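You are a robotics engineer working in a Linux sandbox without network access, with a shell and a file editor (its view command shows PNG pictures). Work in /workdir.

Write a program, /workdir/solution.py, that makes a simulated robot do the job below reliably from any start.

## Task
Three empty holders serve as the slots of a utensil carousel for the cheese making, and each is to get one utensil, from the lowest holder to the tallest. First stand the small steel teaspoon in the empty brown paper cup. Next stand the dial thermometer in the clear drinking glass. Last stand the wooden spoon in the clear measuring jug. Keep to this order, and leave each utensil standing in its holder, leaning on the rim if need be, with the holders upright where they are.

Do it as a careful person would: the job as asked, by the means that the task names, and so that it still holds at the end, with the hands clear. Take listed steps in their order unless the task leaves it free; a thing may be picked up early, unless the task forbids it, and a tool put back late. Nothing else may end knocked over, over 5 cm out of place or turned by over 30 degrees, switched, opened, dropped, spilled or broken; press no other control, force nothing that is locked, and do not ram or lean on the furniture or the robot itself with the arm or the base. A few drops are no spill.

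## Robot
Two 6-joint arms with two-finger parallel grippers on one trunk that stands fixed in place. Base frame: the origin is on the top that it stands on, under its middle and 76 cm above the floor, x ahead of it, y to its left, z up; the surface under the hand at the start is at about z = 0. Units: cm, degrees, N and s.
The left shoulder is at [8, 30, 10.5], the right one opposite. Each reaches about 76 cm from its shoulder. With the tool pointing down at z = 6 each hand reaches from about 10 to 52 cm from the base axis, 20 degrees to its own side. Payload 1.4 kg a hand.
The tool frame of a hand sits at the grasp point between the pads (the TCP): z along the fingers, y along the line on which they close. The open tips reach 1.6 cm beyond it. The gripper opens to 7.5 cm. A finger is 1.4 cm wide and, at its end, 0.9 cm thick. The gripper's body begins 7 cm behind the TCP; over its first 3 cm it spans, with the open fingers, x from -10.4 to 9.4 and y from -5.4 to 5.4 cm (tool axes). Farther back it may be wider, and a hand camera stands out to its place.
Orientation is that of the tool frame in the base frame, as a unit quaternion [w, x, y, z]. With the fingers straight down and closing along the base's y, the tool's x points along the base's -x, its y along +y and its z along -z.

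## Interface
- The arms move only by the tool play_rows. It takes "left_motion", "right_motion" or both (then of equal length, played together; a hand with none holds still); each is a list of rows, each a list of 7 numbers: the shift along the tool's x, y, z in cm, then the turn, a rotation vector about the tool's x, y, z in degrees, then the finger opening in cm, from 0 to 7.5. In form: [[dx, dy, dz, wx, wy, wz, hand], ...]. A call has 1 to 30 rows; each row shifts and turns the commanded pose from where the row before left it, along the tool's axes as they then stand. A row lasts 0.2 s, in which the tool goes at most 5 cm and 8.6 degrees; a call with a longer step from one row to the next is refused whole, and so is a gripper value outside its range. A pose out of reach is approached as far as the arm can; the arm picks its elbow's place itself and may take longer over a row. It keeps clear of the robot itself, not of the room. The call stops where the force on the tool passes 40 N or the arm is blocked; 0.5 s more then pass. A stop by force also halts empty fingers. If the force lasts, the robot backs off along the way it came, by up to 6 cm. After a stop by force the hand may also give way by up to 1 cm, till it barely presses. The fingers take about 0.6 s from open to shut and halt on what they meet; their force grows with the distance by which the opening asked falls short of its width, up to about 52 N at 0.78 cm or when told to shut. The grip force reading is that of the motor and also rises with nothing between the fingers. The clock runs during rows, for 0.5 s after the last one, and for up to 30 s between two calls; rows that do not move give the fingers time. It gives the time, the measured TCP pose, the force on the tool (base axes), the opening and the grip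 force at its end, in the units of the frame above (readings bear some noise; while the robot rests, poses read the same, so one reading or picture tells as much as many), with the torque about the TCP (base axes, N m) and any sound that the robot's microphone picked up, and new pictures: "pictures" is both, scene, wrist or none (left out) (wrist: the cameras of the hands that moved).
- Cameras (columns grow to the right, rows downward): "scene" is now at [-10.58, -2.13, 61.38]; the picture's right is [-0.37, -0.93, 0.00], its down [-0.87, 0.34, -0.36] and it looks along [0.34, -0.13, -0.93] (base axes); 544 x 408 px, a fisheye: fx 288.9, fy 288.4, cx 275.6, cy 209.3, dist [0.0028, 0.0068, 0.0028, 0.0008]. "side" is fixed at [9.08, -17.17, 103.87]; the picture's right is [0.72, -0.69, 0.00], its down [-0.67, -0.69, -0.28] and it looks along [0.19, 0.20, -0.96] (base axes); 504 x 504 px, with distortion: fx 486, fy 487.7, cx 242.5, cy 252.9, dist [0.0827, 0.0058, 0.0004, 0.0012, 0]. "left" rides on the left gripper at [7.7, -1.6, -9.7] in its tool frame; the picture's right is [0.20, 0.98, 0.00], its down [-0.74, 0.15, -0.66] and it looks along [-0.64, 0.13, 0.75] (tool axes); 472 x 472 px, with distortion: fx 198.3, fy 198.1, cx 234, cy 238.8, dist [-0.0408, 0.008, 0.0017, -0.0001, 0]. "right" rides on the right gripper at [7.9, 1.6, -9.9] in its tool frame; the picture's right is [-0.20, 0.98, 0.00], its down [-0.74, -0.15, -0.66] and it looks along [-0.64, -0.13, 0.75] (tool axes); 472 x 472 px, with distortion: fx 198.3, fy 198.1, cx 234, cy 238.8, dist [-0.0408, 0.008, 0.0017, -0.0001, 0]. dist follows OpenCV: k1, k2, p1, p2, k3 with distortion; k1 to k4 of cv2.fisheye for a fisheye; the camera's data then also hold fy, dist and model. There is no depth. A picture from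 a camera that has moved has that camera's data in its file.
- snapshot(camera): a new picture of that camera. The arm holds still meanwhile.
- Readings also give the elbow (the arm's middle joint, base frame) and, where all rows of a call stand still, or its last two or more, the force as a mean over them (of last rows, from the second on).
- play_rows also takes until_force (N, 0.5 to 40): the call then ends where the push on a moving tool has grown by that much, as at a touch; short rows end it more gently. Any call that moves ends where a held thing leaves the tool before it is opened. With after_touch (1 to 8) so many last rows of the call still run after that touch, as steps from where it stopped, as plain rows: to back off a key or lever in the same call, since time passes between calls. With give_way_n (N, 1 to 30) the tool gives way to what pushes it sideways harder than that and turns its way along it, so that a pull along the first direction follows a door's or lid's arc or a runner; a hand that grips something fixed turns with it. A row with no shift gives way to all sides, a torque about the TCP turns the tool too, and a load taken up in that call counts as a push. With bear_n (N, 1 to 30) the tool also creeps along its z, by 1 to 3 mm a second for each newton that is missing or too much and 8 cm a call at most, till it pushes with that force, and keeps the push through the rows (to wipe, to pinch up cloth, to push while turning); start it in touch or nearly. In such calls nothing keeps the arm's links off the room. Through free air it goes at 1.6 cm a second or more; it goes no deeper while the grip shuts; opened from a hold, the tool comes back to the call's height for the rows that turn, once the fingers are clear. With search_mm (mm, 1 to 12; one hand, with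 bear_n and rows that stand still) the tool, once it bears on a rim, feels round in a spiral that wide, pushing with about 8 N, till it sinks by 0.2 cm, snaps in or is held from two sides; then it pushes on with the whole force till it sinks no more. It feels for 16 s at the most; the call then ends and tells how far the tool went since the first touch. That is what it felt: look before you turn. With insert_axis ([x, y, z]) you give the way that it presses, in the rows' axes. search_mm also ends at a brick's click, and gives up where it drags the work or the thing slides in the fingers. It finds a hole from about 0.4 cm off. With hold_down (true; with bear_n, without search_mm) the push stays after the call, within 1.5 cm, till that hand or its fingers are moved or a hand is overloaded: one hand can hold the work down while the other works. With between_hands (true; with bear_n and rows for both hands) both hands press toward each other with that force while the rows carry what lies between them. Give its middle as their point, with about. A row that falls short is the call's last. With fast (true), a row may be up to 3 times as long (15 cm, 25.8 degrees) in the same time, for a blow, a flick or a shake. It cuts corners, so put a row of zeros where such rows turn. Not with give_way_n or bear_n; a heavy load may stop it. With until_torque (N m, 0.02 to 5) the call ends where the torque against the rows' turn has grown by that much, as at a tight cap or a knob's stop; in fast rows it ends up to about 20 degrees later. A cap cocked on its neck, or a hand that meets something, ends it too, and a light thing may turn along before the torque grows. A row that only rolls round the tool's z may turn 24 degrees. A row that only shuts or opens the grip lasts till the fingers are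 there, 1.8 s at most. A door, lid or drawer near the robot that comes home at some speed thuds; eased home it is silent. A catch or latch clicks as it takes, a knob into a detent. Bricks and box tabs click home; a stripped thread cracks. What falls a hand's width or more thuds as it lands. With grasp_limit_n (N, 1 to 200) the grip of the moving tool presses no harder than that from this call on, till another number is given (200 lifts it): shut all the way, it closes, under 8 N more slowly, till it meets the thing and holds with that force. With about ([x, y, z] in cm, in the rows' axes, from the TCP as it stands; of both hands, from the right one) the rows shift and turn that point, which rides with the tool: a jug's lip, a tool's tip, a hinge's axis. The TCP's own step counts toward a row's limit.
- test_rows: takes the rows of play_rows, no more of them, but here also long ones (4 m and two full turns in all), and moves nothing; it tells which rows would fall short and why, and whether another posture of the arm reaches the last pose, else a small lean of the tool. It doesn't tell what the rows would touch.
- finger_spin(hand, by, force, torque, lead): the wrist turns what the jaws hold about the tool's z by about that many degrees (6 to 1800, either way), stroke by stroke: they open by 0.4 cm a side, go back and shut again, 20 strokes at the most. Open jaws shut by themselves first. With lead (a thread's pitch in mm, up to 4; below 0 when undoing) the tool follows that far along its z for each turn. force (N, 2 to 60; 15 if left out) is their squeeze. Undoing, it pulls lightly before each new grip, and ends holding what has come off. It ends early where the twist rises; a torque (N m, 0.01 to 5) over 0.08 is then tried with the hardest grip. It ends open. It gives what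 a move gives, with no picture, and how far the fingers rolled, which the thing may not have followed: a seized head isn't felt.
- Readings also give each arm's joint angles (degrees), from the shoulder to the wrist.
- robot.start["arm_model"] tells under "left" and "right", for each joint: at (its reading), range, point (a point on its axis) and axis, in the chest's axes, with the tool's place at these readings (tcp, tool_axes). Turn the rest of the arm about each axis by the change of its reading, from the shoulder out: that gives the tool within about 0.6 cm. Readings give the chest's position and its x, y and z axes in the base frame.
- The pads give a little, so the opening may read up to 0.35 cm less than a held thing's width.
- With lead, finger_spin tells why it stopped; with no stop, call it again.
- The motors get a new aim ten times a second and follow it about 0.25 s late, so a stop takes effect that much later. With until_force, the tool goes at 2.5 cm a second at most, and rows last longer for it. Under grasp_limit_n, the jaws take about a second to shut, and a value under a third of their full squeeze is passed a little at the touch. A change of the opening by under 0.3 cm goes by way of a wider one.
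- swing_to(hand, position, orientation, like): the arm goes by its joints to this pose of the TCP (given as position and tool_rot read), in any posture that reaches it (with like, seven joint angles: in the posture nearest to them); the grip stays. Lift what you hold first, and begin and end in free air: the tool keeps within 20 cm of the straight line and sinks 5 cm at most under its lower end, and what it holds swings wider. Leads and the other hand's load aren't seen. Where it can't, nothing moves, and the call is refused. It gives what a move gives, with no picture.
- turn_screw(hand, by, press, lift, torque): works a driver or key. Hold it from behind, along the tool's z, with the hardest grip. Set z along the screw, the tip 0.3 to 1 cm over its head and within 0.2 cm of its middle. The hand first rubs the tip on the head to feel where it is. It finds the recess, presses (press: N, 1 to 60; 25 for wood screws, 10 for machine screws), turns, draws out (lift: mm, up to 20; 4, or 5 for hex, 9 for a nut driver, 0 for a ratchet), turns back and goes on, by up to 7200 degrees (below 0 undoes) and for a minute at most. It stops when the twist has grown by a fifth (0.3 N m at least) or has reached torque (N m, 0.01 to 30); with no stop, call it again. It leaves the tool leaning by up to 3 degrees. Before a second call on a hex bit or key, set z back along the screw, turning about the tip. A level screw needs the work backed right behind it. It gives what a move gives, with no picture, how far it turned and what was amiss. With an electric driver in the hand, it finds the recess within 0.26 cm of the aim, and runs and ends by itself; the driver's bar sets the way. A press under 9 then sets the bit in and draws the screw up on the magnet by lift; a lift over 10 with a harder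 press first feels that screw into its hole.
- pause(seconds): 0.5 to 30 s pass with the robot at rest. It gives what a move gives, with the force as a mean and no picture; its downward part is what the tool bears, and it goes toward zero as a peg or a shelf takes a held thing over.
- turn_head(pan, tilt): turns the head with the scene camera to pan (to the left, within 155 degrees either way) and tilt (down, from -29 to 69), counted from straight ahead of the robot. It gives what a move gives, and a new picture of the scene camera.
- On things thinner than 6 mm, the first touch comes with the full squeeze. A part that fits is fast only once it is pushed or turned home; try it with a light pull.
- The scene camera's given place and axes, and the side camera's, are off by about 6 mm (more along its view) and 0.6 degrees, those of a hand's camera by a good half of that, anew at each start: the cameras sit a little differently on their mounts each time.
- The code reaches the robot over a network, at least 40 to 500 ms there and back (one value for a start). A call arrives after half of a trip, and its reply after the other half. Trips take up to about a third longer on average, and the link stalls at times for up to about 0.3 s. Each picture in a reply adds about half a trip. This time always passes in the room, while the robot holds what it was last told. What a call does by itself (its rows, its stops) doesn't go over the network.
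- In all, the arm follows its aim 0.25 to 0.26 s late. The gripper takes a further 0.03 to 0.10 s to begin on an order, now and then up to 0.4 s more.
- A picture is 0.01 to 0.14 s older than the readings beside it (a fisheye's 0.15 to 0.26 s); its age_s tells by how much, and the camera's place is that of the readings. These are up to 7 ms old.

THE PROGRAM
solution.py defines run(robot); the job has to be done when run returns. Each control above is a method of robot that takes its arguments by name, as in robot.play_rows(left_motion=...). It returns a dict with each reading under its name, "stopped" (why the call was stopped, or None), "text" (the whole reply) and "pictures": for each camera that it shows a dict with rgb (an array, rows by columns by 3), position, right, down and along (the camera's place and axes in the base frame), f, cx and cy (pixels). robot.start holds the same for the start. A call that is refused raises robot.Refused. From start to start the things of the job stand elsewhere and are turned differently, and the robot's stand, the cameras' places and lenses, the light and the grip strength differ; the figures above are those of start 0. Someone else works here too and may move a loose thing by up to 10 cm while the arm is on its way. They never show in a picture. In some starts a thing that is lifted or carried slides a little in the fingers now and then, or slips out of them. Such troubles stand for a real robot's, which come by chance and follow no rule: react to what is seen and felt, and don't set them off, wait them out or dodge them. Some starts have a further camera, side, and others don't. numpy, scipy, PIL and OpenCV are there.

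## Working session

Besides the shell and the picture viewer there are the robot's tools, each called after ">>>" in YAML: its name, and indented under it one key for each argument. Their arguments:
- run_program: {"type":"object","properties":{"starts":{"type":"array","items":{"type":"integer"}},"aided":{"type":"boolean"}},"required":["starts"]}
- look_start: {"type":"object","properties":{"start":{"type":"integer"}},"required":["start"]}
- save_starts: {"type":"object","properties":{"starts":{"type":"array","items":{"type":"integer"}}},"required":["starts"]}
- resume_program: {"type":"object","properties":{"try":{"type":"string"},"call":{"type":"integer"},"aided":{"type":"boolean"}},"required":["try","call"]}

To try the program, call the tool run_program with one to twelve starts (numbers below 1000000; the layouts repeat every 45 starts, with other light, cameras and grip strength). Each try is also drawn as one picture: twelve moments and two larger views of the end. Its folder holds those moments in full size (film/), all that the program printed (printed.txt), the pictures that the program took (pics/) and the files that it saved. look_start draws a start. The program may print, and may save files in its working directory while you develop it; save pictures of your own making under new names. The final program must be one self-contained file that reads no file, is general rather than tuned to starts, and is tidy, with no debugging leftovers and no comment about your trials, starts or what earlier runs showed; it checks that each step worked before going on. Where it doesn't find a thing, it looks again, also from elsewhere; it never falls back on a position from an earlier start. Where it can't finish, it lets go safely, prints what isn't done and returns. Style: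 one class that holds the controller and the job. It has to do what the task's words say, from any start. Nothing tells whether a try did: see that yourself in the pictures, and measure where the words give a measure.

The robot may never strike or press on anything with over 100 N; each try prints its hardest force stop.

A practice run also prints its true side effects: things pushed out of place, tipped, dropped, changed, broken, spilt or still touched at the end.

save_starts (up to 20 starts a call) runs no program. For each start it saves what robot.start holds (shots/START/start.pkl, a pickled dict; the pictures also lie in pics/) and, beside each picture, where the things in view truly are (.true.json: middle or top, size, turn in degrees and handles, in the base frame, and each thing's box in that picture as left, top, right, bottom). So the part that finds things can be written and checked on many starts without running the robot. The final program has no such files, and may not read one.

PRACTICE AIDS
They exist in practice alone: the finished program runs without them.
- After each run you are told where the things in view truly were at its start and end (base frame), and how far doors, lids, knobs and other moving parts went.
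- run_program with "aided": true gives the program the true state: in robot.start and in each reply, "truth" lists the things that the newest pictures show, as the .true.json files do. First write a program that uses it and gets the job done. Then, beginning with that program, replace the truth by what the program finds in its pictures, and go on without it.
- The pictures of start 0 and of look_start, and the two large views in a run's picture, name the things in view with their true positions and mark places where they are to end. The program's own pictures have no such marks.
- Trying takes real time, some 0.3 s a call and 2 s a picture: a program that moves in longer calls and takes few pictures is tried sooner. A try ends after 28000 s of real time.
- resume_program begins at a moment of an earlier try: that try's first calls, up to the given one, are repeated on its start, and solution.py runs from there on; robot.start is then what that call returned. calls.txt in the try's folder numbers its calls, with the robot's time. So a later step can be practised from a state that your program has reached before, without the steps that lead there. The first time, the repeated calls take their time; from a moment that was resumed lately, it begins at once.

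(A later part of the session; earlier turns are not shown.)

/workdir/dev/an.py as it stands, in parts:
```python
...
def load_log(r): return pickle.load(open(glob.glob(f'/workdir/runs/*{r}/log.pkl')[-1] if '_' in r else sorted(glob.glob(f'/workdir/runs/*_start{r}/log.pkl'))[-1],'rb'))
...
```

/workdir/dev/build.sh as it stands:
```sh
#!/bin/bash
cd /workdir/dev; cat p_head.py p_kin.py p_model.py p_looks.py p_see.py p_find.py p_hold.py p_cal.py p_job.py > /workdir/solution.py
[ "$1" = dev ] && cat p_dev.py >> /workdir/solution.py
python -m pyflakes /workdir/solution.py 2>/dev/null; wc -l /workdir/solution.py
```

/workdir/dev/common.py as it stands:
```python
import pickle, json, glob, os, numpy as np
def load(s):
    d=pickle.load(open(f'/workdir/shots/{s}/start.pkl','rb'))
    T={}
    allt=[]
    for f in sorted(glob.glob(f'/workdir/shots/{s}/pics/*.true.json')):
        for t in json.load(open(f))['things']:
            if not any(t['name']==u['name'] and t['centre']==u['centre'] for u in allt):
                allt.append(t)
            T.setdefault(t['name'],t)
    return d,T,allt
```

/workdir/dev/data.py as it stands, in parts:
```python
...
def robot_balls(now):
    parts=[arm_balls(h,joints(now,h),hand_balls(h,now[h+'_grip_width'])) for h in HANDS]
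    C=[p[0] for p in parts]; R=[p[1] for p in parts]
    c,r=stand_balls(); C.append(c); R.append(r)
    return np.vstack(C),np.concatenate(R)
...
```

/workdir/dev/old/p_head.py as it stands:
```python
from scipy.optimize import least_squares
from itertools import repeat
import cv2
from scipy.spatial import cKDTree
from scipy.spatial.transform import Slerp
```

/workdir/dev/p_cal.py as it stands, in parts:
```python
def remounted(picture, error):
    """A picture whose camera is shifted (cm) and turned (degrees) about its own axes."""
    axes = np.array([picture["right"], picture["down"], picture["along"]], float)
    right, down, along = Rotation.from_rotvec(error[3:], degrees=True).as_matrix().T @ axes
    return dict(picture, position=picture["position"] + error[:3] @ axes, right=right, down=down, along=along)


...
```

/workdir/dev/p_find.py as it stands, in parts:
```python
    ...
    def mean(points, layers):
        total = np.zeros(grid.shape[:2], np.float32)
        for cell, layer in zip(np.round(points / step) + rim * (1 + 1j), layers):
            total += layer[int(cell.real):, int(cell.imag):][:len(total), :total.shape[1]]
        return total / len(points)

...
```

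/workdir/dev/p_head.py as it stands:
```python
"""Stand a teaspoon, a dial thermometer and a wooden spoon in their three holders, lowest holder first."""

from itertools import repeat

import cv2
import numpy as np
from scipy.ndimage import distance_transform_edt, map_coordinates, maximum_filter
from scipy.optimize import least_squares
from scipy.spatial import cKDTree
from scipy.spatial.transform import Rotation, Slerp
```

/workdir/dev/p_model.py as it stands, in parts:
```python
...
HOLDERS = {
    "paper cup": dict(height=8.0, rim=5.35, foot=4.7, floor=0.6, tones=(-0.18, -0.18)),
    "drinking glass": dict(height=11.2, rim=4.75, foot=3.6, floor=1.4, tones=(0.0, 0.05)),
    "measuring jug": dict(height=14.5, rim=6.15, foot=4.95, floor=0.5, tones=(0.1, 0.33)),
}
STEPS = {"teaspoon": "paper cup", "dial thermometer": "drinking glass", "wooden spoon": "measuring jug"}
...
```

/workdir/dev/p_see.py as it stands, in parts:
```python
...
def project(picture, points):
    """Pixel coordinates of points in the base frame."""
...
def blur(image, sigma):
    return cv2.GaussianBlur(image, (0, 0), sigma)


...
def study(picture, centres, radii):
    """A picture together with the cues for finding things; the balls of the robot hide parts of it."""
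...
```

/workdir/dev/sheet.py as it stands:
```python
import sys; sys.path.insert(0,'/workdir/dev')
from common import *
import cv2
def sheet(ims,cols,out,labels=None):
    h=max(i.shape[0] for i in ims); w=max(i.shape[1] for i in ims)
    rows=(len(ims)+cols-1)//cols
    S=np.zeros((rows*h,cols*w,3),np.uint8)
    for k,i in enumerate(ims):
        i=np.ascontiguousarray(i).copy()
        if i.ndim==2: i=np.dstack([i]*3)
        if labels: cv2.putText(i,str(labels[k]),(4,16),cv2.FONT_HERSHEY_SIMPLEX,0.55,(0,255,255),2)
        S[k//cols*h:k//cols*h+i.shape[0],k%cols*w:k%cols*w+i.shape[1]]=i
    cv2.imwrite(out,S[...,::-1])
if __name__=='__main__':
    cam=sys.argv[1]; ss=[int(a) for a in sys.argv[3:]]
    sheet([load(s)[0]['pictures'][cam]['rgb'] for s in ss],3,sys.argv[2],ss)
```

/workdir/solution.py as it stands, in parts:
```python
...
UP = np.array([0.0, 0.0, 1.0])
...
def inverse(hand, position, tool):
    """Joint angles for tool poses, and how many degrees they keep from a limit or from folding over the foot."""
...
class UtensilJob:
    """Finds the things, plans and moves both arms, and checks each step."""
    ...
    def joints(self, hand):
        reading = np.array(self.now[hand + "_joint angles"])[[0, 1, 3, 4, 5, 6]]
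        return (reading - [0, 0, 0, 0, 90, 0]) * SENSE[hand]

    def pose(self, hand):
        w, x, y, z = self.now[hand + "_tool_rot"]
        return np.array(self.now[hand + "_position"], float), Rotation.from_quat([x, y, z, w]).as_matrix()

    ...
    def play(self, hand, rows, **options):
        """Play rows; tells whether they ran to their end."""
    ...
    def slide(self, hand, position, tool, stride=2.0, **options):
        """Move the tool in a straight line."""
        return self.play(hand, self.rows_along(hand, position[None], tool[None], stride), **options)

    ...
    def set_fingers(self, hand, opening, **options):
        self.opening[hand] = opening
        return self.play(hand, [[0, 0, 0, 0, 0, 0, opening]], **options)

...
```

```bash
cd /workdir/runs; cat 012_start102/printed.txt; cat 012_start0/printed.txt; cat 012_start5/printed.txt; sed -n 15,70p 012_start102/calls.txt | cut -c1-260
```

```text
teas d11.8 s1 t10 w0.77 roll5 :0.0,-0.2 -0.1,0.3 -0.2,1.5 -0.5,2.5 hold -0.5,2.5 -0.5,2.6 -0.5,2.6
teas d11.5 s-1 t0 w0.0 roll13 :0.0,-0.2(f40 w0.0) -0.0,0.6(f40 w0.0) -0.2,2.8(f40 w0.0) -0.5,4.9(f40 w0.0) hold -0.5,4.9(f40 w0.0) -0.5,4.9(f40 w0.0) -0.5,4.9(f40 w0.0)
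teas d9.9 s-1 t20 w0.01 roll13 :-0.0,-0.2(f42 w0.01) -0.1,0.6(f42 w0.01) 0.0,2.7(f42 w0.01) 0.0,5.0(f42 w0.01) hold 0.0,5.0(f42 w0.01) 0.0,5.0(f42 w0.01) 0.0,5.0(f42 w0.01)
teas d9.6 s-1 t0 w0.01 roll5 :0.0,-0.2(f42 w0.01) -0.2,0.9(f42 w0.01) -0.2,2.5(f42 w0.01) -0.5,4.9(f42 w0.01) hold -0.5,4.9(f42 w0.01) -0.5,4.9(f42 w0.01) -0.5,4.9(f42 w0.01)
teas d7.0 s-1 t0 w0.0 roll5 :-0.0,-0.2(f42 w0.0) 0.0,0.8(f42 w0.0) -0.1,2.4(f43 w0.0) -0.6,4.7(f42 w0.0) hold -0.6,4.7(f42 w0.0) -0.6,4.7(f43 w0.0) -0.6,4.7(f42 w0.0)
teas d7.1 s-1 t0 w0.4 roll10 :-0.0,-0.2 -0.1,-0.2 0.0,-0.1 -0.1,-0.1 hold -0.1,-0.2 -0.1,-0.2 -0.1,-0.2
wood d23.9 s-1 t20 w1.09 roll0 :0.0,-0.3 -0.0,-0.2 0.0,-0.3 0.1,-0.3 hold -0.0,-0.2 -0.0,-0.2 -0.0,-0.2
wood d23.8 s-1 t20 w1.1 roll1 :0.0,-0.3 0.0,0.2(f0 w1.21) -0.0,0.2 0.0,0.1 hold 0.0,0.2 0.0,0.1 0.0,0.2
wood d16.0 s1 t-12 w1.02 roll8 :0.0,-0.3 -0.0,-0.2 -0.0,-0.3 -0.0,-0.3 hold -0.0,-0.3 -0.0,-0.4 -0.1,-0.4
wood d12.1 s1 t-24 w0.92 roll12 :-0.0,-0.3 -0.0,-0.1 -0.0,-0.2 -0.1,-0.2 hold -0.1,-0.2 -0.1,-0.2 -0.1,-0.2
teas d11.5 s-1 t0 w0.75 roll1 :-0.0,-0.2 0.0,-0.2 0.0,-0.2 0.0,-0.2 hold 0.0,-0.2 0.0,-0.2 0.0,-0.2
teas d12.1 s-1 t30 w0.69 roll4 :-0.0,-0.2 0.0,-0.2 -0.0,-0.2 -0.1,-0.2 hold 0.0,-0.2 0.0,-0.2 0.0,-0.2
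teas d11.2 s-1 t-12 w0.69 roll5 :-0.0,-0.2 0.0,-0.2 0.0,-0.2 0.0,-0.2 hold 0.0,-0.2 0.0,-0.2 0.0,-0.2
teas d9.1 s1 t-24 w0.59 roll4 :-0.0,-0.2 -0.1,-0.1 -0.1,-0.1 -0.1,-0.1 hold -0.1,-0.1 -0.1,-0.1 -0.1,-0.2
teas d9.9 s-1 t20 w0.57 roll5 :-0.0,-0.2 0.1,-0.2 -0.0,-0.2 0.0,-0.2 hold 0.0,-0.2 0.0,-0.2 0.0,-0.2
teas d7.1 s-1 t10 w0.48 roll1 :-0.0,-0.2 -0.0,-0.2 0.0,-0.2 0.1,-0.2 hold 0.1,-0.2 0.1,-0.2 0.1,-0.2
teas d6.6 s1 t-24 w0.41 roll9 :0.0,-0.2 -0.1,-0.1 -0.1,-0.1 -0.1,-0.1 hold -0.1,-0.1 -0.1,-0.2 -0.1,-0.1
wood d24.0 s-1 t20 w1.06 roll1 :-0.0,-0.3 0.0,-0.2 -0.0,-0.2 0.0,-0.3 hold 0.0,-0.2 0.0,-0.2 0.0,-0.2
wood d23.2 s1 t-12 w1.08 roll3 :-0.0,-0.3 0.0,-0.3 -0.1,-0.3 0.0,-0.3 hold 0.0,-0.3 0.0,-0.3 0.0,-0.3
wood d15.9 s1 t-12 w0.97 roll3 :-0.0,-0.3 0.0,-0.2 0.0,-0.2 -0.0,-0.2 hold -0.0,-0.2 -0.0,-0.2 -0.0,-0.3
wood d12.5 s1 t0 w0.96 roll1 :-0.0,-0.3 -0.0,-0.3 -0.1,-0.2 -0.1,-0.2 hold -0.1,-0.2 -0.1,-0.2 -0.1,-0.2
teas d11.8 s1 t10 w0.74 roll4 :-0.0,-0.2 -0.0,-0.1 -0.1,-0.1 -0.0,-0.2 hold -0.0,-0.2 -0.0,-0.2 -0.0,-0.2
teas d11.5 s1 t0 w0.68 roll1 :-0.0,-0.2 -0.0,-0.2 -0.0,-0.2 -0.0,-0.2 hold -0.0,-0.2 -0.0,-0.2 -0.1,-0.2
teas d9.8 s-1 t20 w0.64 roll2 :-0.0,-0.3 -0.1,-0.3 0.1,-0.2 0.1,-0.3 hold 0.1,-0.3 0.1,-0.3 0.1,-0.3
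teas d9.6 s1 t0 w0.58 roll1 :0.0,-0.2 -0.1,-0.2 -0.1,-0.2 -0.1,-0.2 hold -0.1,-0.2 -0.1,-0.1 -0.1,-0.1
teas d7.3 s1 t10 w0.44 roll8 :0.0,-0.2 -0.0,-0.2 -0.1,-0.2 -0.0,-0.2 hold -0.0,-0.2 -0.0,-0.2 -0.0,-0.2
teas d7.5 s-1 t30 w0.44 roll18 :0.0,-0.3 0.0,-0.2 0.0,-0.1 0.0,-0.2 hold 0.2,-0.2 0.2,-0.2 0.2,-0.2
wood d23.8 s-1 t20 w1.09 roll2 :0.0,-0.3 0.0,-0.2 0.0,-0.3 0.0,-0.3 hold 0.0,-0.3 0.0,-0.3 0.0,-0.3
wood d23.9 s-1 t20 w1.04 roll3 :0.0,-0.3 -0.1,-0.3 -0.1,-0.2 -0.0,-0.2 hold -0.0,-0.2 -0.1,-0.3 -0.1,-0.3
wood d15.7 s1 t-12 w0.96 roll3 :-0.0,-0.3 -0.0,-0.3 -0.1,-0.3 -0.1,-0.2 hold -0.1,-0.2 -0.1,-0.2 -0.1,-0.2
wood d12.6 s-1 t10 w0.94 roll11 :-0.0,-0.3 -0.1,-0.2 0.1,-0.2 0.0,-0.3 hold -0.0,-0.3 -0.0,-0.3 -0.0,-0.3
15 48.5 s play_rows
16 49.4 s play_rows
17 52.1 s play_rows
18 53.8 s play_rows
19 55.0 s play_rows
20 56.0 s play_rows
21 57.3 s play_rows
22 58.7 s play_rows
23 59.5 s play_rows
24 60.5 s play_rows
25 61.4 s play_rows
26 62.9 s play_rows
27 63.7 s play_rows
28 64.8 s play_rows
29 67.3 s play_rows
30 72.8 s play_rows
31 73.7 s play_rows
32 81.0 s play_rows
33 81.9 s play_rows
34 85.1 s play_rows
35 86.0 s play_rows
36 88.8 s play_rows
37 89.7 s play_rows
38 93.4 s play_rows
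39 98.9 s play_rows
40 99.8 s play_rows
41 107.8 s play_rows
42 108.7 s play_rows
43 112.2 s play_rows
44 113.0 s play_rows
45 116.8 s play_rows
46 117.7 s play_rows
47 120.9 s play_rows
48 123.0 s play_rows
49 124.1 s play_rows
50 125.2 s play_rows
51 126.5 s play_rows
52 127.8 s play_rows
53 128.7 s play_rows
54 129.5 s play_rows
55 130.4 s play_rows
56 131.9 s play_rows
57 134.8 s play_rows
58 135.9 s play_rows
59 138.4 s play_rows
60 143.3 s play_rows
61 144.2 s play_rows
62 150.7 s play_rows
63 151.6 s play_rows
64 155.1 s play_rows
65 156.0 s play_rows
66 159.2 s play_rows
67 160.1 s play_rows
68 163.4 s play_rows
69 164.5 s play_rows
70 165.6 s play_rows
```

```bash
cd /workdir/dev; cat > x1.py <<'E'


def run(robot):
    j = UtensilJob(robot); h = "right"; j.opening[h] = 3.4
    def show(tag):
        p, R = j.pose(h); print(tag, j.now["clock"], p, j.now[h + "_contact_force"], j.now[h + "_grip_width"], j.now["stopped"])
    show("start"); p, R = j.pose(h); print(np.round(R, 2).tolist(), [t for t in j.now["truth"] if t["name"] == "teaspoon"])
    def down(d, n=1, **k):
        p, R = j.pose(h); j.play(h, [[*(R.T @ [0, 0, -d / n]), 0, 0, 0, j.opening[h]]] * n, **k)
    j.slide(h, np.r_[p[:2], 2.2], R, 1.5); show("at+1")
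    down(2.5, 8, until_force=7); show("touch")
    j.set_fingers(h, 3.4); show("still")
    for k in range(5):
        down(0.3); show("down.3")
    j.set_fingers(h, 3.4); show("still")
    down(-3, 2); show("up")
    down(1.5, 2); show("near")
    j.play(h, [[0, 0, 0, 0, 0, 0, 3.4]] * 5, bear_n=5); show("bear")
    j.play(h, [[0, 0, 0, 0, 0, 0, 3.4]] * 5, bear_n=5); show("bear")
    j.play(h, [[0, 0, 0, 0, 0, 0, 2.0]] * 5, bear_n=5); show("bear2.0")
    j.play(h, [[0, 0, 0, 0, 0, 0, 0.0]] * 3, bear_n=5); show("shut")
    down(-4, 3); show("up"); j.set_fingers(h, 0.0, pictures="both"); print([t for t in j.now["truth"] if t["name"] == "teaspoon"])
E
./build.sh; cat x1.py >> ../solution.py
```

```text
1068 /workdir/solution.py
```

>>> resume_program:
  try: "012_start102"
  call: 45
  aided: true

```text
start 102: the program ran to its end; ended at 141 s after 18 calls; force stops 0; side effects: none; picture: runs/013_start102/film.png
truly, at the start (base frame, cm): teaspoon middle [20.3, -16.3, 0.7], turned -35.0 degrees; paper cup middle [37.0, -13.0, 4.0], turned -90.0 degrees; dial thermometer middle [37.4, 25.4, 0.6], turned 83.0 degrees; drinking glass middle [53.5, 0.2, 5.6], turned -116.0 degrees; wooden spoon middle [24.3, 16.4, 0.8], turned -106.0 degrees; measuring jug middle [52.5, 21.5, 7.3], turned 89.0 degrees; paper cup of salt middle [38.1, -29.7, 4.0], turned 10.0 degrees; dough scraper middle [52.7, -22.4, 0.6], turned 90.0 degrees; hob plus button middle [45.6, -47.7, 3.8], slid to -0.0 (shut 0.0, open 0.2); ricotta basket middle [52.0, 43.5, 3.6], turned -90.0 degrees; steel dish middle [32.7, -46.5, 1.6], turned -90.0 degrees; hob minus button middle [49.6, -47.7, 3.8], slid to -0.0 (shut 0.0, open 0.2); dough scraper middle [51.1, -18.2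, 0.9], turned -93.0 degrees; ricotta basket middle [65.0, 44.0, 3.6], turned -73.0 degrees; skimmer middle [33.8, -59.6, 2.0], turned -86.0 degrees; hob power button middle [64.0, -47.7, 3.8], slid to -0.0 (shut 0.0, open 0.2)
truly, at the end (base frame, cm): teaspoon middle [11.5, -16.0, 0.7], turned -41.0 degrees; paper cup middle [37.0, -13.0, 4.0], turned -90.0 degrees; dial thermometer middle [37.4, 25.4, 0.6], turned 83.0 degrees; drinking glass middle [53.5, 0.2, 5.6], turned -116.0 degrees; wooden spoon middle [24.3, 16.4, 0.8], turned -106.0 degrees; measuring jug middle [52.5, 21.5, 7.3], turned 89.0 degrees; paper cup of salt middle [38.1, -29.7, 4.0], turned 10.0 degrees; steel dish middle [32.7, -46.5, 1.6], turned -90.0 degrees; dough scraper middle [52.7, -22.4, 0.6], turned 90.0 degrees; skimmer middle [33.8, -59.6, 2.0], turned -86.0 degrees
truly, parts that move: hob plus button slides from 0 (shut) to 2 (open) mm: -0 at the start, -0 to -0 on the way, -0 at the end; hob minus button slides from 0 (shut) to 2 (open) mm: -0 at the start, -0 to -0 on the way, -0 at the end; hob power button slides from 0 (shut) to 2 (open) mm: -0 at the start, -0 to -0 on the way, -0 at the end
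start 117.2 [ 32.25 -31.78  48.62] [-0.2, -1.5, -1.0] 3.36 None
[[0.24, 0.07, 0.97], [-0.03, 1.0, -0.07], [-0.97, -0.01, 0.24]] [{'name': 'teaspoon', 'centre': [11.5, -16.0, 0.7], 'size': [14.0, 2.9, 1.4], 'yaw': -41.0, 'tilt': 18, 'foot_top_z': [-0.4, 1.9], 'handles': [[10.0, -14.7, 0.7]]}]
at+1 121.4 [ 32.34 -31.53  30.52] [0.2, -2.0, 2.2] 3.36 None
touch 122.5 [ 32.34 -31.53  30.51] [0.9, 0.3, 1.9] 3.36 None
still 123.4 [ 32.34 -31.53  30.5 ] [0.4, -1.2, 1.2] 3.36 None
down.3 124.3 [ 32.34 -31.53  30.5 ] [0.2, -0.3, 0.9] 3.36 None
down.3 125.2 [ 32.34 -31.53  30.49] [0.4, -0.8, 0.4] 3.36 None
down.3 126.1 [ 32.34 -31.53  30.49] [0.2, -0.1, 0.8] 3.36 None
down.3 127.0 [ 32.34 -31.53  30.49] [0.7, -1.2, 1.3] 3.36 None
down.3 127.9 [ 32.34 -31.53  30.48] [0.2, -0.8, 0.6] 3.36 None
still 128.8 [ 32.34 -31.53  30.48] [-0.1, -0.1, 0.1] 3.36 None
up 129.9 [ 32.3  -31.6   33.55] [-0.8, 0.8, -1.7] 3.36 None
near 131.0 [ 32.33 -31.54  32.01] [0.6, 0.4, 3.6] 3.36 None
bear 132.7 [ 32.7  -31.62  31.93] [-1.6, 1.2, -1.8] 3.36 None
bear 134.4 [ 33.1  -31.64  32.06] [-1.0, 0.4, 0.4] 3.36 None
bear2.0 136.4 [ 33.53 -31.69  32.23] [-0.9, 0.9, 2.3] 1.99 None
shut 137.9 [ 33.76 -31.61  32.29] [-1.1, -0.9, -0.8] 0.0 None
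up 139.2 [ 33.72 -31.77  36.45] [-0.6, 1.4, -2.6] 3.39 None
[{'name': 'teaspoon', 'centre': [11.5, -16.0, 0.7], 'size': [14.0, 2.9, 1.4], 'yaw': -41.0, 'tilt': 18, 'foot_top_z': [-0.4, 1.9], 'handles': [[10.0, -14.7, 0.7]]}]
```

```bash
cd /workdir/runs/012_start102; ls pics | grep png | tr '\n' ' '; python - <<'E'
import json,glob
for f in sorted(glob.glob('pics/*_right.json')+glob.glob('pics/*_left.json'))[:24]:
    d=json.load(open(f)); print(f[5:], d['position'])
E
```

```text
000_left.png 000_right.png 000_scene.png 000_side.png 007_scene.png 008_scene.png 009_scene.png 010_scene.png 011_scene.png 012_scene.png 015_right.png 015_scene.png 017_right.png 017_scene.png 019_right.png 019_scene.png 038_scene.png 041_right.png 041_scene.png 043_right.png 043_scene.png 045_right.png 045_scene.png 049_scene.png 052_left.png 052_scene.png 054_left.png 054_scene.png 056_left.png 056_scene.png 074_scene.png 076_left.png 076_scene.png 078_left.png 078_scene.png 080_left.png 080_scene.png 097_scene.png 099_left.png 099_scene.png 101_left.png 101_scene.png 103_left.png 103_scene.png 120_scene.png 122_left.png 122_scene.png 124_left.png 124_scene.png 126_left.png 126_scene.png 142_scene.png 144_left.png 144_scene.png 146_left.png 146_scene.png 148_left.png 148_scene.png 164_scene.png 166_left.png 166_scene.png 168_left.png 168_scene.png 170_left.png 170_scene.png 186_scene.png 188_left.png 188_scene.png 190_left.png 190_scene.png 192_left.png 192_scene.png 208_scene.png 210_right.png 210_scene.png 212_right.png 212_scene.png 214_right.png 214_scene.png 230_scene.png 232_right.png 232_scene.png 234_right.png 234_scene.png 236_right.png 236_scene.png 000_left.json [31.88, 28.09, 23.17]
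000_right.json [31.91, -28.17, 23.09]
015_right.json [19.82, -21.79, 27.86]
017_right.json [20.56, -18.58, 22.37]
019_right.json [20.7, -18.21, 16.77]
041_right.json [20.55, -21.25, 27.03]
043_right.json [21.31, -18.53, 20.96]
045_right.json [21.56, -18.22, 15.49]
052_left.json [-1.66, -7.09, 26.66]
054_left.json [-1.52, -9.26, 20.46]
056_left.json [-2.05, -12.39, 15.5]
076_left.json [-2.18, -8.43, 24.05]
078_left.json [-2.49, -10.06, 17.85]
080_left.json [-3.46, -11.73, 12.37]
099_left.json [0.02, -8.02, 25.96]
101_left.json [0.01, -9.62, 20.26]
103_left.json [-0.39, -12.57, 15.3]
122_left.json [2.2, -9.47, 26.17]
124_left.json [2.06, -10.14, 19.57]
126_left.json [1.61, -13.0, 15.39]
144_left.json [2.82, -8.18, 26.21]
146_left.json [2.88, -9.53, 19.8]
148_left.json [2.46, -12.75, 15.38]
166_left.json [26.1, 36.54, 25.03]
```

```bash
cd /workdir/dev; sed -i 's/h = "right"/h = "left"/; s/np.r_\[p\[:2\], 2.2\]/np.r_[p[:2], 2.1]/' x1.py; ./build.sh; cat x1.py >> ../solution.py
```

```text
1068 /workdir/solution.py
```

>>> resume_program:
  try: "012_start102"
  call: 45
  aided: true

```text
start 102: the program ran to its end; ended at 137 s after 17 calls; force stops 0; side effects: none; picture: runs/014_start102/film.png
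truly, at the start (base frame, cm): teaspoon middle [20.3, -16.3, 0.7], turned -35.0 degrees; paper cup middle [37.0, -13.0, 4.0], turned -90.0 degrees; dial thermometer middle [37.4, 25.4, 0.6], turned 83.0 degrees; drinking glass middle [53.5, 0.2, 5.6], turned -116.0 degrees; wooden spoon middle [24.3, 16.4, 0.8], turned -106.0 degrees; measuring jug middle [52.5, 21.5, 7.3], turned 89.0 degrees; paper cup of salt middle [38.1, -29.7, 4.0], turned 10.0 degrees; dough scraper middle [52.7, -22.4, 0.6], turned 90.0 degrees; hob plus button middle [45.6, -47.7, 3.8], slid to -0.0 (shut 0.0, open 0.2); ricotta basket middle [52.0, 43.5, 3.6], turned -90.0 degrees; steel dish middle [32.7, -46.5, 1.6], turned -90.0 degrees; hob minus button middle [49.6, -47.7, 3.8], slid to -0.0 (shut 0.0, open 0.2); dough scraper middle [51.1, -18.2, 0.9], turned -93.0 degrees; ricotta basket middle [65.0, 44.0, 3.6], turned -73.0 degrees; skimmer middle [33.8, -59.6, 2.0], turned -86.0 degrees; hob power button middle [64.0, -47.7, 3.8], slid to -0.0 (shut 0.0, open 0.2)
truly, at the end (base frame, cm): teaspoon middle [11.5, -16.0, 0.7], turned -41.0 degrees; paper cup middle [37.0, -13.0, 4.0], turned -90.0 degrees; dial thermometer middle [37.4, 25.4, 0.6], turned 83.0 degrees; drinking glass middle [53.5, 0.2, 5.6], turned -116.0 degrees; wooden spoon middle [24.3, 16.4, 0.8], turned -106.0 degrees; measuring jug middle [52.5, 21.5, 7.3], turned 89.0 degrees; paper cup of salt middle [38.1, -29.7, 4.0], turned 10.0 degrees; steel dish middle [32.7, -46.5, 1.6], turned -90.0 degrees
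truly, parts that move: hob plus button slides from 0 (shut) to 2 (open) mm: -0 at the start, -0 to -0 on the way, -0 at the end; hob minus button slides from 0 (shut) to 2 (open) mm: -0 at the start, -0 to -0 on the way, -0 at the end; hob power button slides from 0 (shut) to 2 (open) mm: -0 at the start, -0 to -0 on the way, -0 at the end
start 117.2 [  5.76 -14.31   5.58] [0.2, -3.6, 0.6] 3.42 None
[[-0.91, 0.42, -0.0], [0.42, 0.91, -0.01], [-0.0, -0.01, -1.0]] [{'name': 'teaspoon', 'centre': [11.5, -16.0, 0.7], 'size': [14.0, 2.9, 1.4], 'yaw': -41.0, 'tilt': 18, 'foot_top_z': [-0.4, 1.9], 'handles': [[10.0, -14.7, 0.7]]}]
at+1 118.4 [  5.72 -14.19   4.53] [0.3, 4.3, -0.8] 3.42 None
touch 119.5 [  5.73 -14.22   4.53] [0.1, 0.5, 0.8] 3.42 None
still 120.4 [  5.73 -14.22   4.53] [1.1, -0.3, 1.1] 3.42 None
down.3 121.3 [  5.73 -14.22   4.53] [1.0, 1.5, 0.0] 3.42 None
down.3 122.2 [  5.73 -14.22   4.53] [-0.2, 0.7, 0.1] 3.42 None
down.3 123.1 [  5.73 -14.22   4.53] [0.9, 1.0, 0.7] 3.42 None
down.3 124.0 [  5.73 -14.22   4.53] [0.5, 0.8, 0.1] 3.42 None
down.3 124.9 [  5.73 -14.22   4.52] [0.3, 1.2, -0.1] 3.42 None
still 125.8 [  5.73 -14.22   4.52] [-0.1, 1.2, 0.4] 3.42 None
up 126.9 [  5.77 -14.3    7.49] [0.0, 5.9, -1.5] 3.42 None
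near 128.0 [  5.77 -14.18   5.85] [0.7, -3.6, 0.9] 3.42 None
bear 129.7 [  5.75 -14.17   4.77] [0.4, -3.5, 1.1] 3.42 None
bear 130.9 [  5.73 -14.22   4.43] [0.6, -2.5, 2.4] 3.42 None
bear2.0 132.8 [  5.73 -14.21   3.64] [0.6, -3.1, 0.6] 2.02 None
shut 134.3 [  5.72 -14.17   3.09] [-0.8, 4.8, -0.4] 0.0 None
up 135.6 [  5.78 -14.26   6.9 ] [-1.1, 4.2, -2.4] 3.38 None
[{'name': 'teaspoon', 'centre': [11.5, -16.0, 0.7], 'size': [14.0, 2.9, 1.4], 'yaw': -41.0, 'tilt': 18, 'foot_top_z': [-0.4, 1.9], 'handles': [[10.0, -14.7, 0.7]]}]
```

```bash
cd /workdir/dev; cat > x2.py <<'E'


def run(robot):
    j = UtensilJob(robot); h = "left"; j.opening[h] = 3.4
    r = robot.test_rows(left_motion=[[0, 0, 1, 0, 0, 0, 3.4]] * 5); print({k: v for k, v in r.items() if k != "pictures"})
    q = j.joints(h); print(q, inverse(h, j.pose(h)[0] - 4.5 * UP, j.pose(h)[1]))
    r = robot.test_rows(left_motion=[[0, 0, -1, 0, 0, 0, 3.4]] * 5); print(r["text"])
E
./build.sh; cat x2.py >> ../solution.py
```

```text
1068 /workdir/solution.py
```

>>> resume_program:
  try: "012_start102"
  call: 45

```text
start 102: the program ran to its end; ended at 118 s after 2 calls; force stops 0; side effects: none; picture: runs/015_start102/film.png
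truly, at the start (base frame, cm): teaspoon middle [20.3, -16.3, 0.7], turned -35.0 degrees; paper cup middle [37.0, -13.0, 4.0], turned -90.0 degrees; dial thermometer middle [37.4, 25.4, 0.6], turned 83.0 degrees; drinking glass middle [53.5, 0.2, 5.6], turned -116.0 degrees; wooden spoon middle [24.3, 16.4, 0.8], turned -106.0 degrees; measuring jug middle [52.5, 21.5, 7.3], turned 89.0 degrees; paper cup of salt middle [38.1, -29.7, 4.0], turned 10.0 degrees; dough scraper middle [52.7, -22.4, 0.6], turned 90.0 degrees; hob plus button middle [45.6, -47.7, 3.8], slid to -0.0 (shut 0.0, open 0.2); ricotta basket middle [52.0, 43.5, 3.6], turned -90.0 degrees; steel dish middle [32.7, -46.5, 1.6], turned -90.0 degrees; hob minus button middle [49.6, -47.7, 3.8], slid to -0.0 (shut 0.0, open 0.2); dough scraper middle [51.1, -18.2, 0.9], turned -93.0 degrees; ricotta basket middle [65.0, 44.0, 3.6], turned -73.0 degrees; skimmer middle [33.8, -59.6, 2.0], turned -86.0 degrees; hob power button middle [64.0, -47.7, 3.8], slid to -0.0 (shut 0.0, open 0.2)
truly, at the end (base frame, cm): teaspoon middle [11.5, -16.0, 0.7], turned -41.0 degrees; paper cup middle [37.0, -13.0, 4.0], turned -90.0 degrees; dial thermometer middle [37.4, 25.4, 0.6], turned 83.0 degrees; drinking glass middle [53.5, 0.2, 5.6], turned -116.0 degrees; wooden spoon middle [24.3, 16.4, 0.8], turned -106.0 degrees; measuring jug middle [52.5, 21.5, 7.3], turned 89.0 degrees; paper cup of salt middle [38.1, -29.7, 4.0], turned 10.0 degrees; steel dish middle [32.7, -46.5, 1.6], turned -90.0 degrees
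truly, parts that move: hob plus button slides from 0 (shut) to 2 (open) mm: -0 at the start, -0 to -0 on the way, -0 at the end; hob minus button slides from 0 (shut) to 2 (open) mm: -0 at the start, -0 to -0 on the way, -0 at the end; hob power button slides from 0 (shut) to 2 (open) mm: -0 at the start, -0 to -0 on the way, -0 at the end
{'stopped': None, 'text': "left hand would fall short: row 2, 3, 4, 5 (row 2: the arm would meet the robot's body; short by 1.0 cm and 0.0 degrees; no clear posture reaches the last pose from here; it does with the tool turned by [-14.0, 6.0, 0.0] degrees about the base axes)", 'left hand would fall short': "row 2, 3, 4, 5 (row 2: the arm would meet the robot's body; short by 1.0 cm and 0.0 degrees; no clear posture reaches the last pose from here; it does with the tool turned by [-14.0, 6.0, 0.0] degrees about the base axes)"}
[-85.3  45.2  57.4  76.6   0.1 -60.4] (array([-85.31155211,  46.12585384,  65.99622199,  67.07740295,
         0.12732171, -60.35429797]), np.float64(18.922597047187026))
left hand would fall short: row 5 (row 5: joint 4 at its end (1 is at the shoulder); short by 0.6 cm and 0.0 degrees; no clear posture reaches the last pose from here; it does with the tool turned by [-14.0, 6.0, 0.0] degrees about the base axes)
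```

```bash
cd /workdir/dev; head -22 ../runs/012_start102/calls.txt | tr '\n' ';'; sed -i 's/h = "left"/h = "right"/' x1.py; ./build.sh; cat x1.py >> ../solution.py
```

```text
1 1.9 s play_rows;2 5.6 s play_rows;3 7.5 s play_rows;4 11.2 s play_rows;5 12.6 s turn_head;6 13.6 s play_rows;7 15.2 s play_rows;8 28.1 s turn_head;9 29.1 s play_rows;10 31.9 s play_rows;11 39.2 s play_rows;12 40.1 s play_rows;13 44.4 s play_rows;14 45.2 s play_rows;15 48.5 s play_rows;16 49.4 s play_rows;17 52.1 s play_rows;18 53.8 s play_rows;19 55.0 s play_rows;20 56.0 s play_rows;21 57.3 s play_rows;22 58.7 s play_rows;1068 /workdir/solution.py
```

>>> resume_program:
  try: "012_start102"
  call: 16
  aided: true

```text
start 102: the program ran to its end; ended at 70 s after 17 calls; force stops 1, the hardest at 49 N; side effects: none; picture: runs/016_start102/film.png
truly, at the start (base frame, cm): teaspoon middle [20.3, -16.3, 0.7], turned -35.0 degrees; paper cup middle [37.0, -13.0, 4.0], turned -90.0 degrees; dial thermometer middle [37.4, 25.4, 0.6], turned 83.0 degrees; drinking glass middle [53.5, 0.2, 5.6], turned -116.0 degrees; wooden spoon middle [24.3, 16.4, 0.8], turned -106.0 degrees; measuring jug middle [52.5, 21.5, 7.3], turned 89.0 degrees; paper cup of salt middle [38.1, -29.7, 4.0], turned 10.0 degrees; dough scraper middle [52.7, -22.4, 0.6], turned 90.0 degrees; hob plus button middle [45.6, -47.7, 3.8], slid to -0.0 (shut 0.0, open 0.2); ricotta basket middle [52.0, 43.5, 3.6], turned -90.0 degrees; steel dish middle [32.7, -46.5, 1.6], turned -90.0 degrees; hob minus button middle [49.6, -47.7, 3.8], slid to -0.0 (shut 0.0, open 0.2); dough scraper middle [51.1, -18.2, 0.9], turned -93.0 degrees; ricotta basket middle [65.0, 44.0, 3.6], turned -73.0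 degrees; skimmer middle [33.8, -59.6, 2.0], turned -86.0 degrees; hob power button middle [64.0, -47.7, 3.8], slid to -0.0 (shut 0.0, open 0.2)
truly, at the end (base frame, cm): teaspoon middle [19.1, -18.3, 0.7], turned -42.0 degrees; paper cup middle [37.0, -13.0, 4.0], turned -90.0 degrees; dial thermometer middle [37.4, 25.4, 0.6], turned 83.0 degrees; drinking glass middle [53.5, 0.2, 5.6], turned -116.0 degrees; wooden spoon middle [24.3, 16.4, 0.8], turned -106.0 degrees; measuring jug middle [52.5, 21.5, 7.3], turned 89.0 degrees; paper cup of salt middle [38.1, -29.7, 4.0], turned 10.0 degrees; dough scraper middle [51.1, -18.2, 0.9], turned -93.0 degrees; steel dish middle [32.7, -46.5, 1.6], turned -90.0 degrees; dough scraper middle [52.7, -22.4, 0.6], turned 90.0 degrees
truly, parts that move: hob plus button slides from 0 (shut) to 2 (open) mm: -0 at the start, -0 to -0 on the way, -0 at the end; hob minus button slides from 0 (shut) to 2 (open) mm: -0 at the start, -0 to -0 on the way, -0 at the end; hob power button slides from 0 (shut) to 2 (open) mm: -0 at the start, -0 to -0 on the way, -0 at the end
start 49.2 [ 16.37 -13.54   5.7 ] [-0.7, -0.5, 1.8] 3.39 None
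[[0.83, -0.53, 0.14], [-0.53, -0.85, -0.09], [0.17, 0.0, -0.99]] [{'name': 'teaspoon', 'centre': [20.3, -16.3, 0.7], 'size': [14.0, 2.9, 1.4], 'yaw': -35.0, 'tilt': 0, 'foot_top_z': [0.0, 1.4], 'handles': [[18.7, -15.2, 0.7]]}]
at+1 50.9 [ 16.31 -13.53   2.17] [-1.0, 3.7, 4.1] 3.38 None
touch 52.0 [ 16.33 -13.55   2.18] [-0.3, -0.3, 1.1] 3.39 stopped in row 2 (right hand): the force on the tool changed by as much as was asked; the commanded pose now lies on the row's line, as far along as the tool got
still 52.9 [ 16.33 -13.55   2.18] [-1.5, 0.5, 1.3] 3.39 None
down.3 53.8 [ 16.33 -13.55   2.13] [-3.3, 2.7, 13.9] 3.39 None
down.3 54.7 [ 16.31 -13.67   2.02] [-5.1, 3.1, 22.3] 3.41 None
down.3 55.6 [ 16.25 -13.81   1.83] [-4.9, 4.6, 26.2] 3.41 None
down.3 56.5 [ 16.27 -13.85   1.76] [-9.5, 3.4, 35.5] 3.44 None
down.3 57.5 [ 16.34 -13.59   2.13] [-4.1, 2.0, 17.2] 3.4 stopped in row 1 (right hand): the force on the tool passed its limit at 49 N (the readings are from after the stop); the commanded pose is now the measured one
still 58.4 [ 16.34 -13.58   2.13] [-3.9, 2.4, 17.6] 3.4 None
up 59.5 [ 16.35 -13.85   4.68] [0.9, 0.8, -1.9] 3.41 None
near 60.6 [ 16.35 -13.87   3.34] [-1.1, 0.4, 0.8] 3.41 None
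bear 62.3 [ 16.39 -13.98   2.64] [-0.5, 0.1, 1.1] 3.41 None
bear 64.0 [ 16.42 -14.05   2.12] [-3.9, 4.4, 12.6] 3.41 None
bear2.0 65.9 [ 16.14 -14.47   2.08] [-3.2, -0.4, 5.7] 2.03 None
shut 67.8 [ 16.4  -14.31   2.06] [-2.3, 1.5, 6.3] 0.11 None
up 69.1 [ 16.49 -14.12   5.84] [0.2, -1.0, -1.4] 3.43 None
[{'name': 'teaspoon', 'centre': [19.1, -18.3, 0.7], 'size': [14.0, 2.9, 1.4], 'yaw': -42.0, 'tilt': 18, 'foot_top_z': [-0.4, 1.9], 'handles': [[17.6, -17.0, 0.7]]}]
```

```bash
cd /workdir/dev; cat > v4.py <<'E'
from an import *
from sheet import sheet
ims=[];lab=[]
for r in sys.argv[2:]:
    L=load_log(r); prev=None
    for i,e in enumerate(L):
        if e['tag']=='look' and e['caller']==sys.argv[1] and (e['held'] or sys.argv[1]!='set_in'):
            if sys.argv[1]=='set_in':
                if prev is not None and e['now']['clock']-prev<8: continue
                prev=e['now']['clock']; n=e['held'][1]
            else:
                n=next(x['name'] for x in L[i:] if x['tag']=='standing')
            pic=remounted(e['pictures']['scene'],e['mount']); c=project(pic,e['where'][STEPS[n]]+UP*(HOLDERS[STEPS[n]]['height']+(6 if sys.argv[1]=='set_in' else 0)))
            im=cv2.getRectSubPix(pic['rgb'],(170,170),tuple(map(float,c))); ims.append(cv2.resize(im,None,fx=2.3,fy=2.3,interpolation=cv2.INTER_CUBIC)); lab.append(f'{r}.{i} {n[:4]}')
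sheet(ims,4,'/tmp/a.png',lab)
E
python v4.py set_in 100 101 102
```

```text
(no output)
```

View /tmp/a.png

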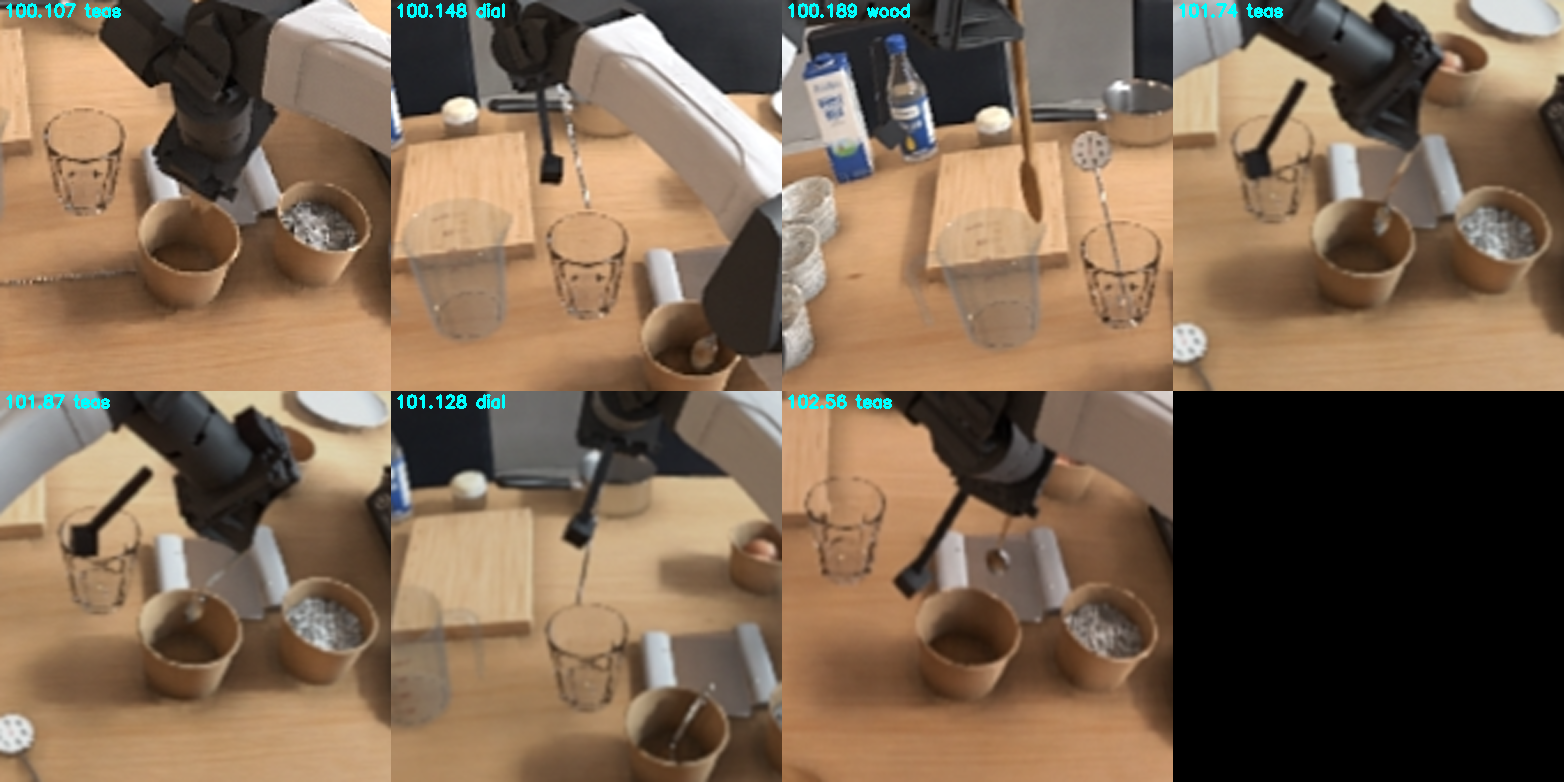

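```bash
cd /workdir/dev; cat > v5.py <<'E'
from an import *
from sheet import sheet
ims=[];lab=[]
for r in sys.argv[1:]:
    L=load_log(r); prev=None
    for i,e in enumerate(L):
        if e['tag']=='look' and e['held'] and e['held'][0] in e['pictures']:
            if prev is not None and e['now']['clock']-prev<8: continue
            prev=e['now']['clock']; h,n,g=e['held']
            ims.append(cv2.resize(e['pictures'][h]['rgb'],(390,390))); lab.append(f'{r}.{i} {n[:4]} s{np.sign(g[1][0,0]):.0f} d{-g[0][0]:.0f}')
print(lab); sheet(ims[:8],4,'/tmp/a.png',lab)
E
python v5.py 100 101 102; python - <<'E'
import pickle,glob
for f in sorted(glob.glob('/workdir/runs/008*/log.pkl')):
    print(f,[ (e['tag'],[k for k in e if k!='tag']) for e in pickle.load(open(f,'rb'))][:9]); break
E
```

```text
['101.36 teas s-1 d9', '101.42 teas s-1 d9']
/workdir/runs/008_start0/log.pkl [('survey', ['scene']), ('survey', ['scene']), ('survey', ['scene']), ('high', ['scene', 'hand', 'name', 'held']), ('hover', ['scene', 'hand', 'name', 'held']), ('lifted', ['scene', 'hand', 'name', 'held']), ('over', ['scene', 'hand', 'name', 'held']), ('in', ['scene', 'hand', 'name', 'held']), ('clear', ['scene', 'hand', 'name', 'held'])]
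```

View /tmp/a.png

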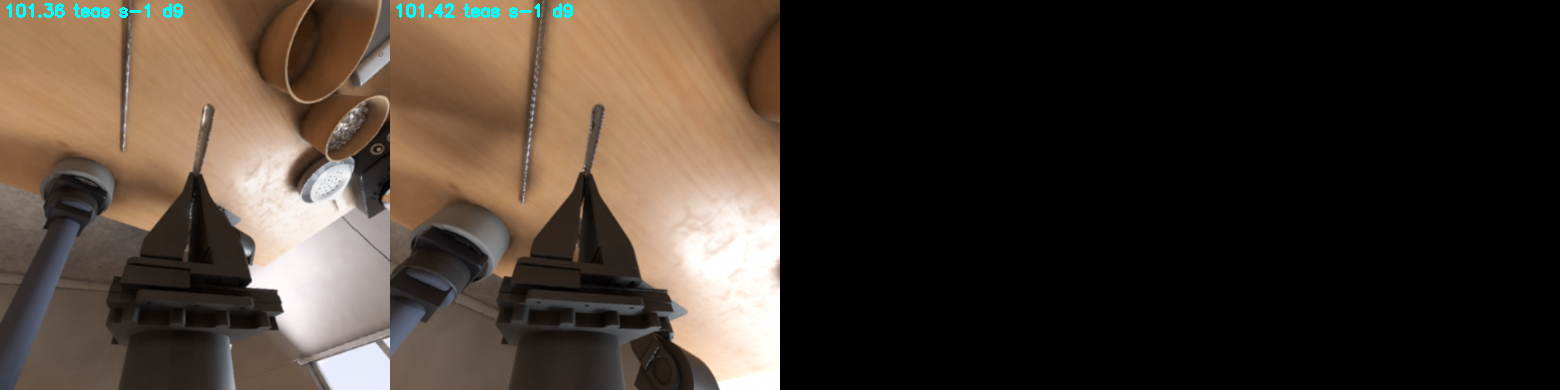

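```bash
cd /workdir/dev; python v4.py confirm 100 101 102; for s in 100 101 102; do python an.py $s | grep STAND | cut -c1-150; done
```

```text
118 206 confir pap 1.12(0.1) STAND 6.1 az-18/117.0 z[0.8, 14.3]
159 274 confir dri 1.13(0.3) STAND 11.7 az-15/-167.0 z[0.3, 21.9]
200 345 confir mea 1.00(0.1) STAND 4.0 az177/43.0 z[0.3, 30.4]
98 176 confir pap 0.86(0.0) STAND 4.4 az-25/141.0 z[0.2, 11.0]
139 236 confir dri 0.87(0.3) STAND 9.7 az-1/157.0 z[0.9, 21.5]
67 120 confir pap 0.98(0.1) STAND 0.9 az-5/120.0 z[0.3, 10.8]
```

View /tmp/a.png

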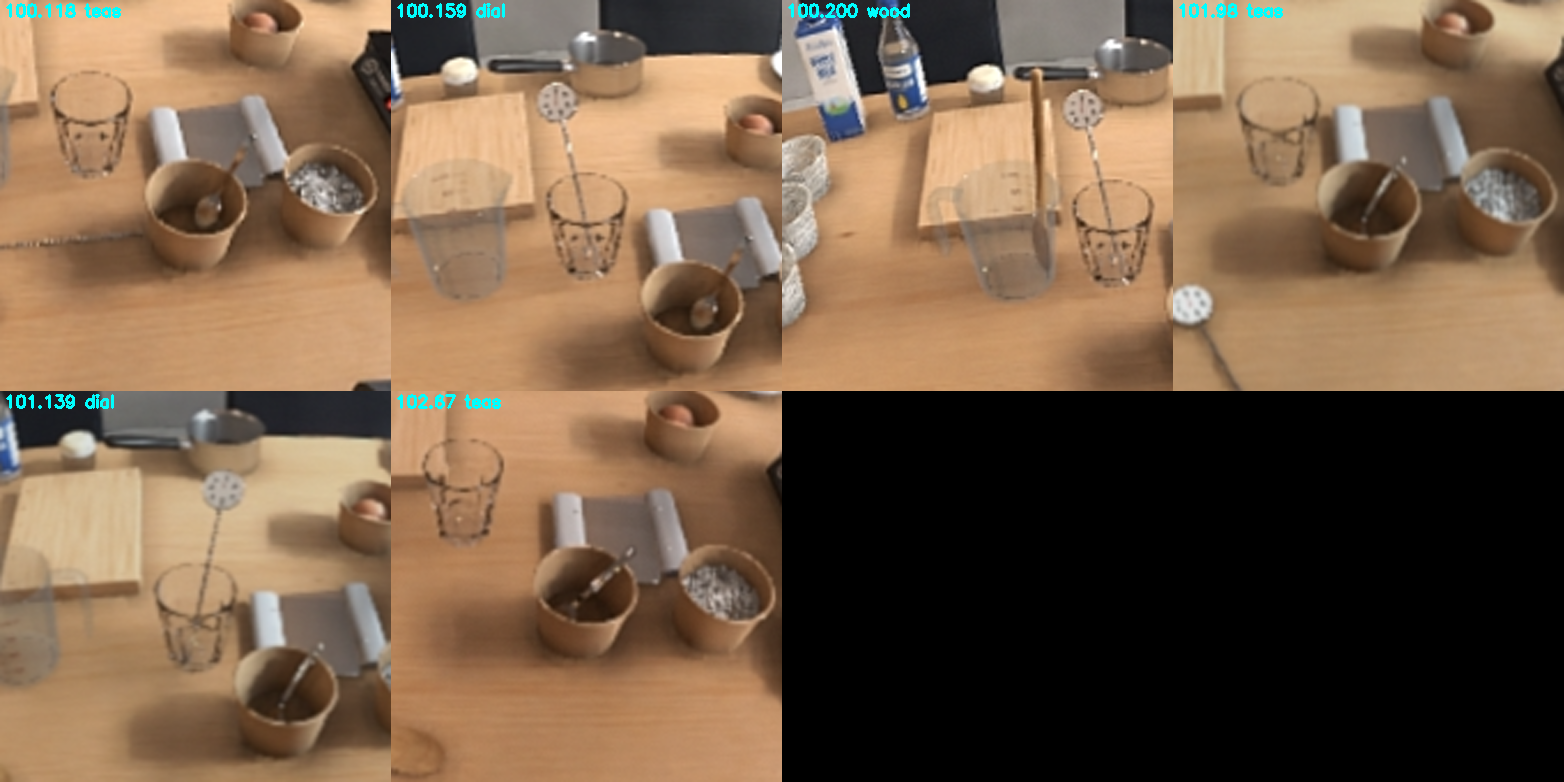

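```bash
cd /workdir/dev; cat > rods.py <<'E'
from an import *
def view_at(e): return study(remounted(e['pictures']['scene'],e['mount']),*robot_balls(e['now']))
def pairs(r,callers):
    L=load_log(r); base=None
    for i,e in enumerate(L):
        if e['tag']!='look': continue
        if e['caller'] in callers and base is not None:
            yield i,L,e,base
        if e['caller']=='survey': base=e
E
cat > v6.py <<'E'
from rods import *
from sheet import sheet
ims=[];lab=[]
for r in sys.argv[1:]:
    prev=-99
    for i,L,e,base in pairs(r,('set_in','confirm')):
        if e['caller']=='set_in':
            if not e['held'] or e['now']['clock']-prev<8: continue
            prev=e['now']['clock']; n=e['held'][1]
        else: n=next(x['name'] for x in L[i:] if x['tag']=='standing')
        a,b=view_at(base),view_at(e); shown=a['shown']*b['shown']
        ch=b['logs']-a['logs']; ch-=blur(ch*shown[...,None],8)/(blur(shown,8)[...,None]+1e-3); m=np.sqrt((ch**2).mean(2))
        noise=np.median(m[shown>0])
        c=project(b,e['where'][STEPS[n]]+UP*(HOLDERS[STEPS[n]]['height']+(6 if e['caller']=='set_in' else 0)))
        im=np.uint8(np.clip(m/0.2,0,1)*255); im=np.dstack([im,im,np.where(shown>0,im,120)]).astype(np.uint8)
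        im=cv2.getRectSubPix(im,(150,150),tuple(map(float,c))); ims.append(cv2.resize(im,None,fx=2.1,fy=2.1,interpolation=cv2.INTER_CUBIC)); lab.append(f'{r}.{i} {n[:4]} {noise:.3f}')
sheet(ims,5,'/tmp/a.png',lab)
E
python v6.py 100 101 102
```

```text
(no output)
```

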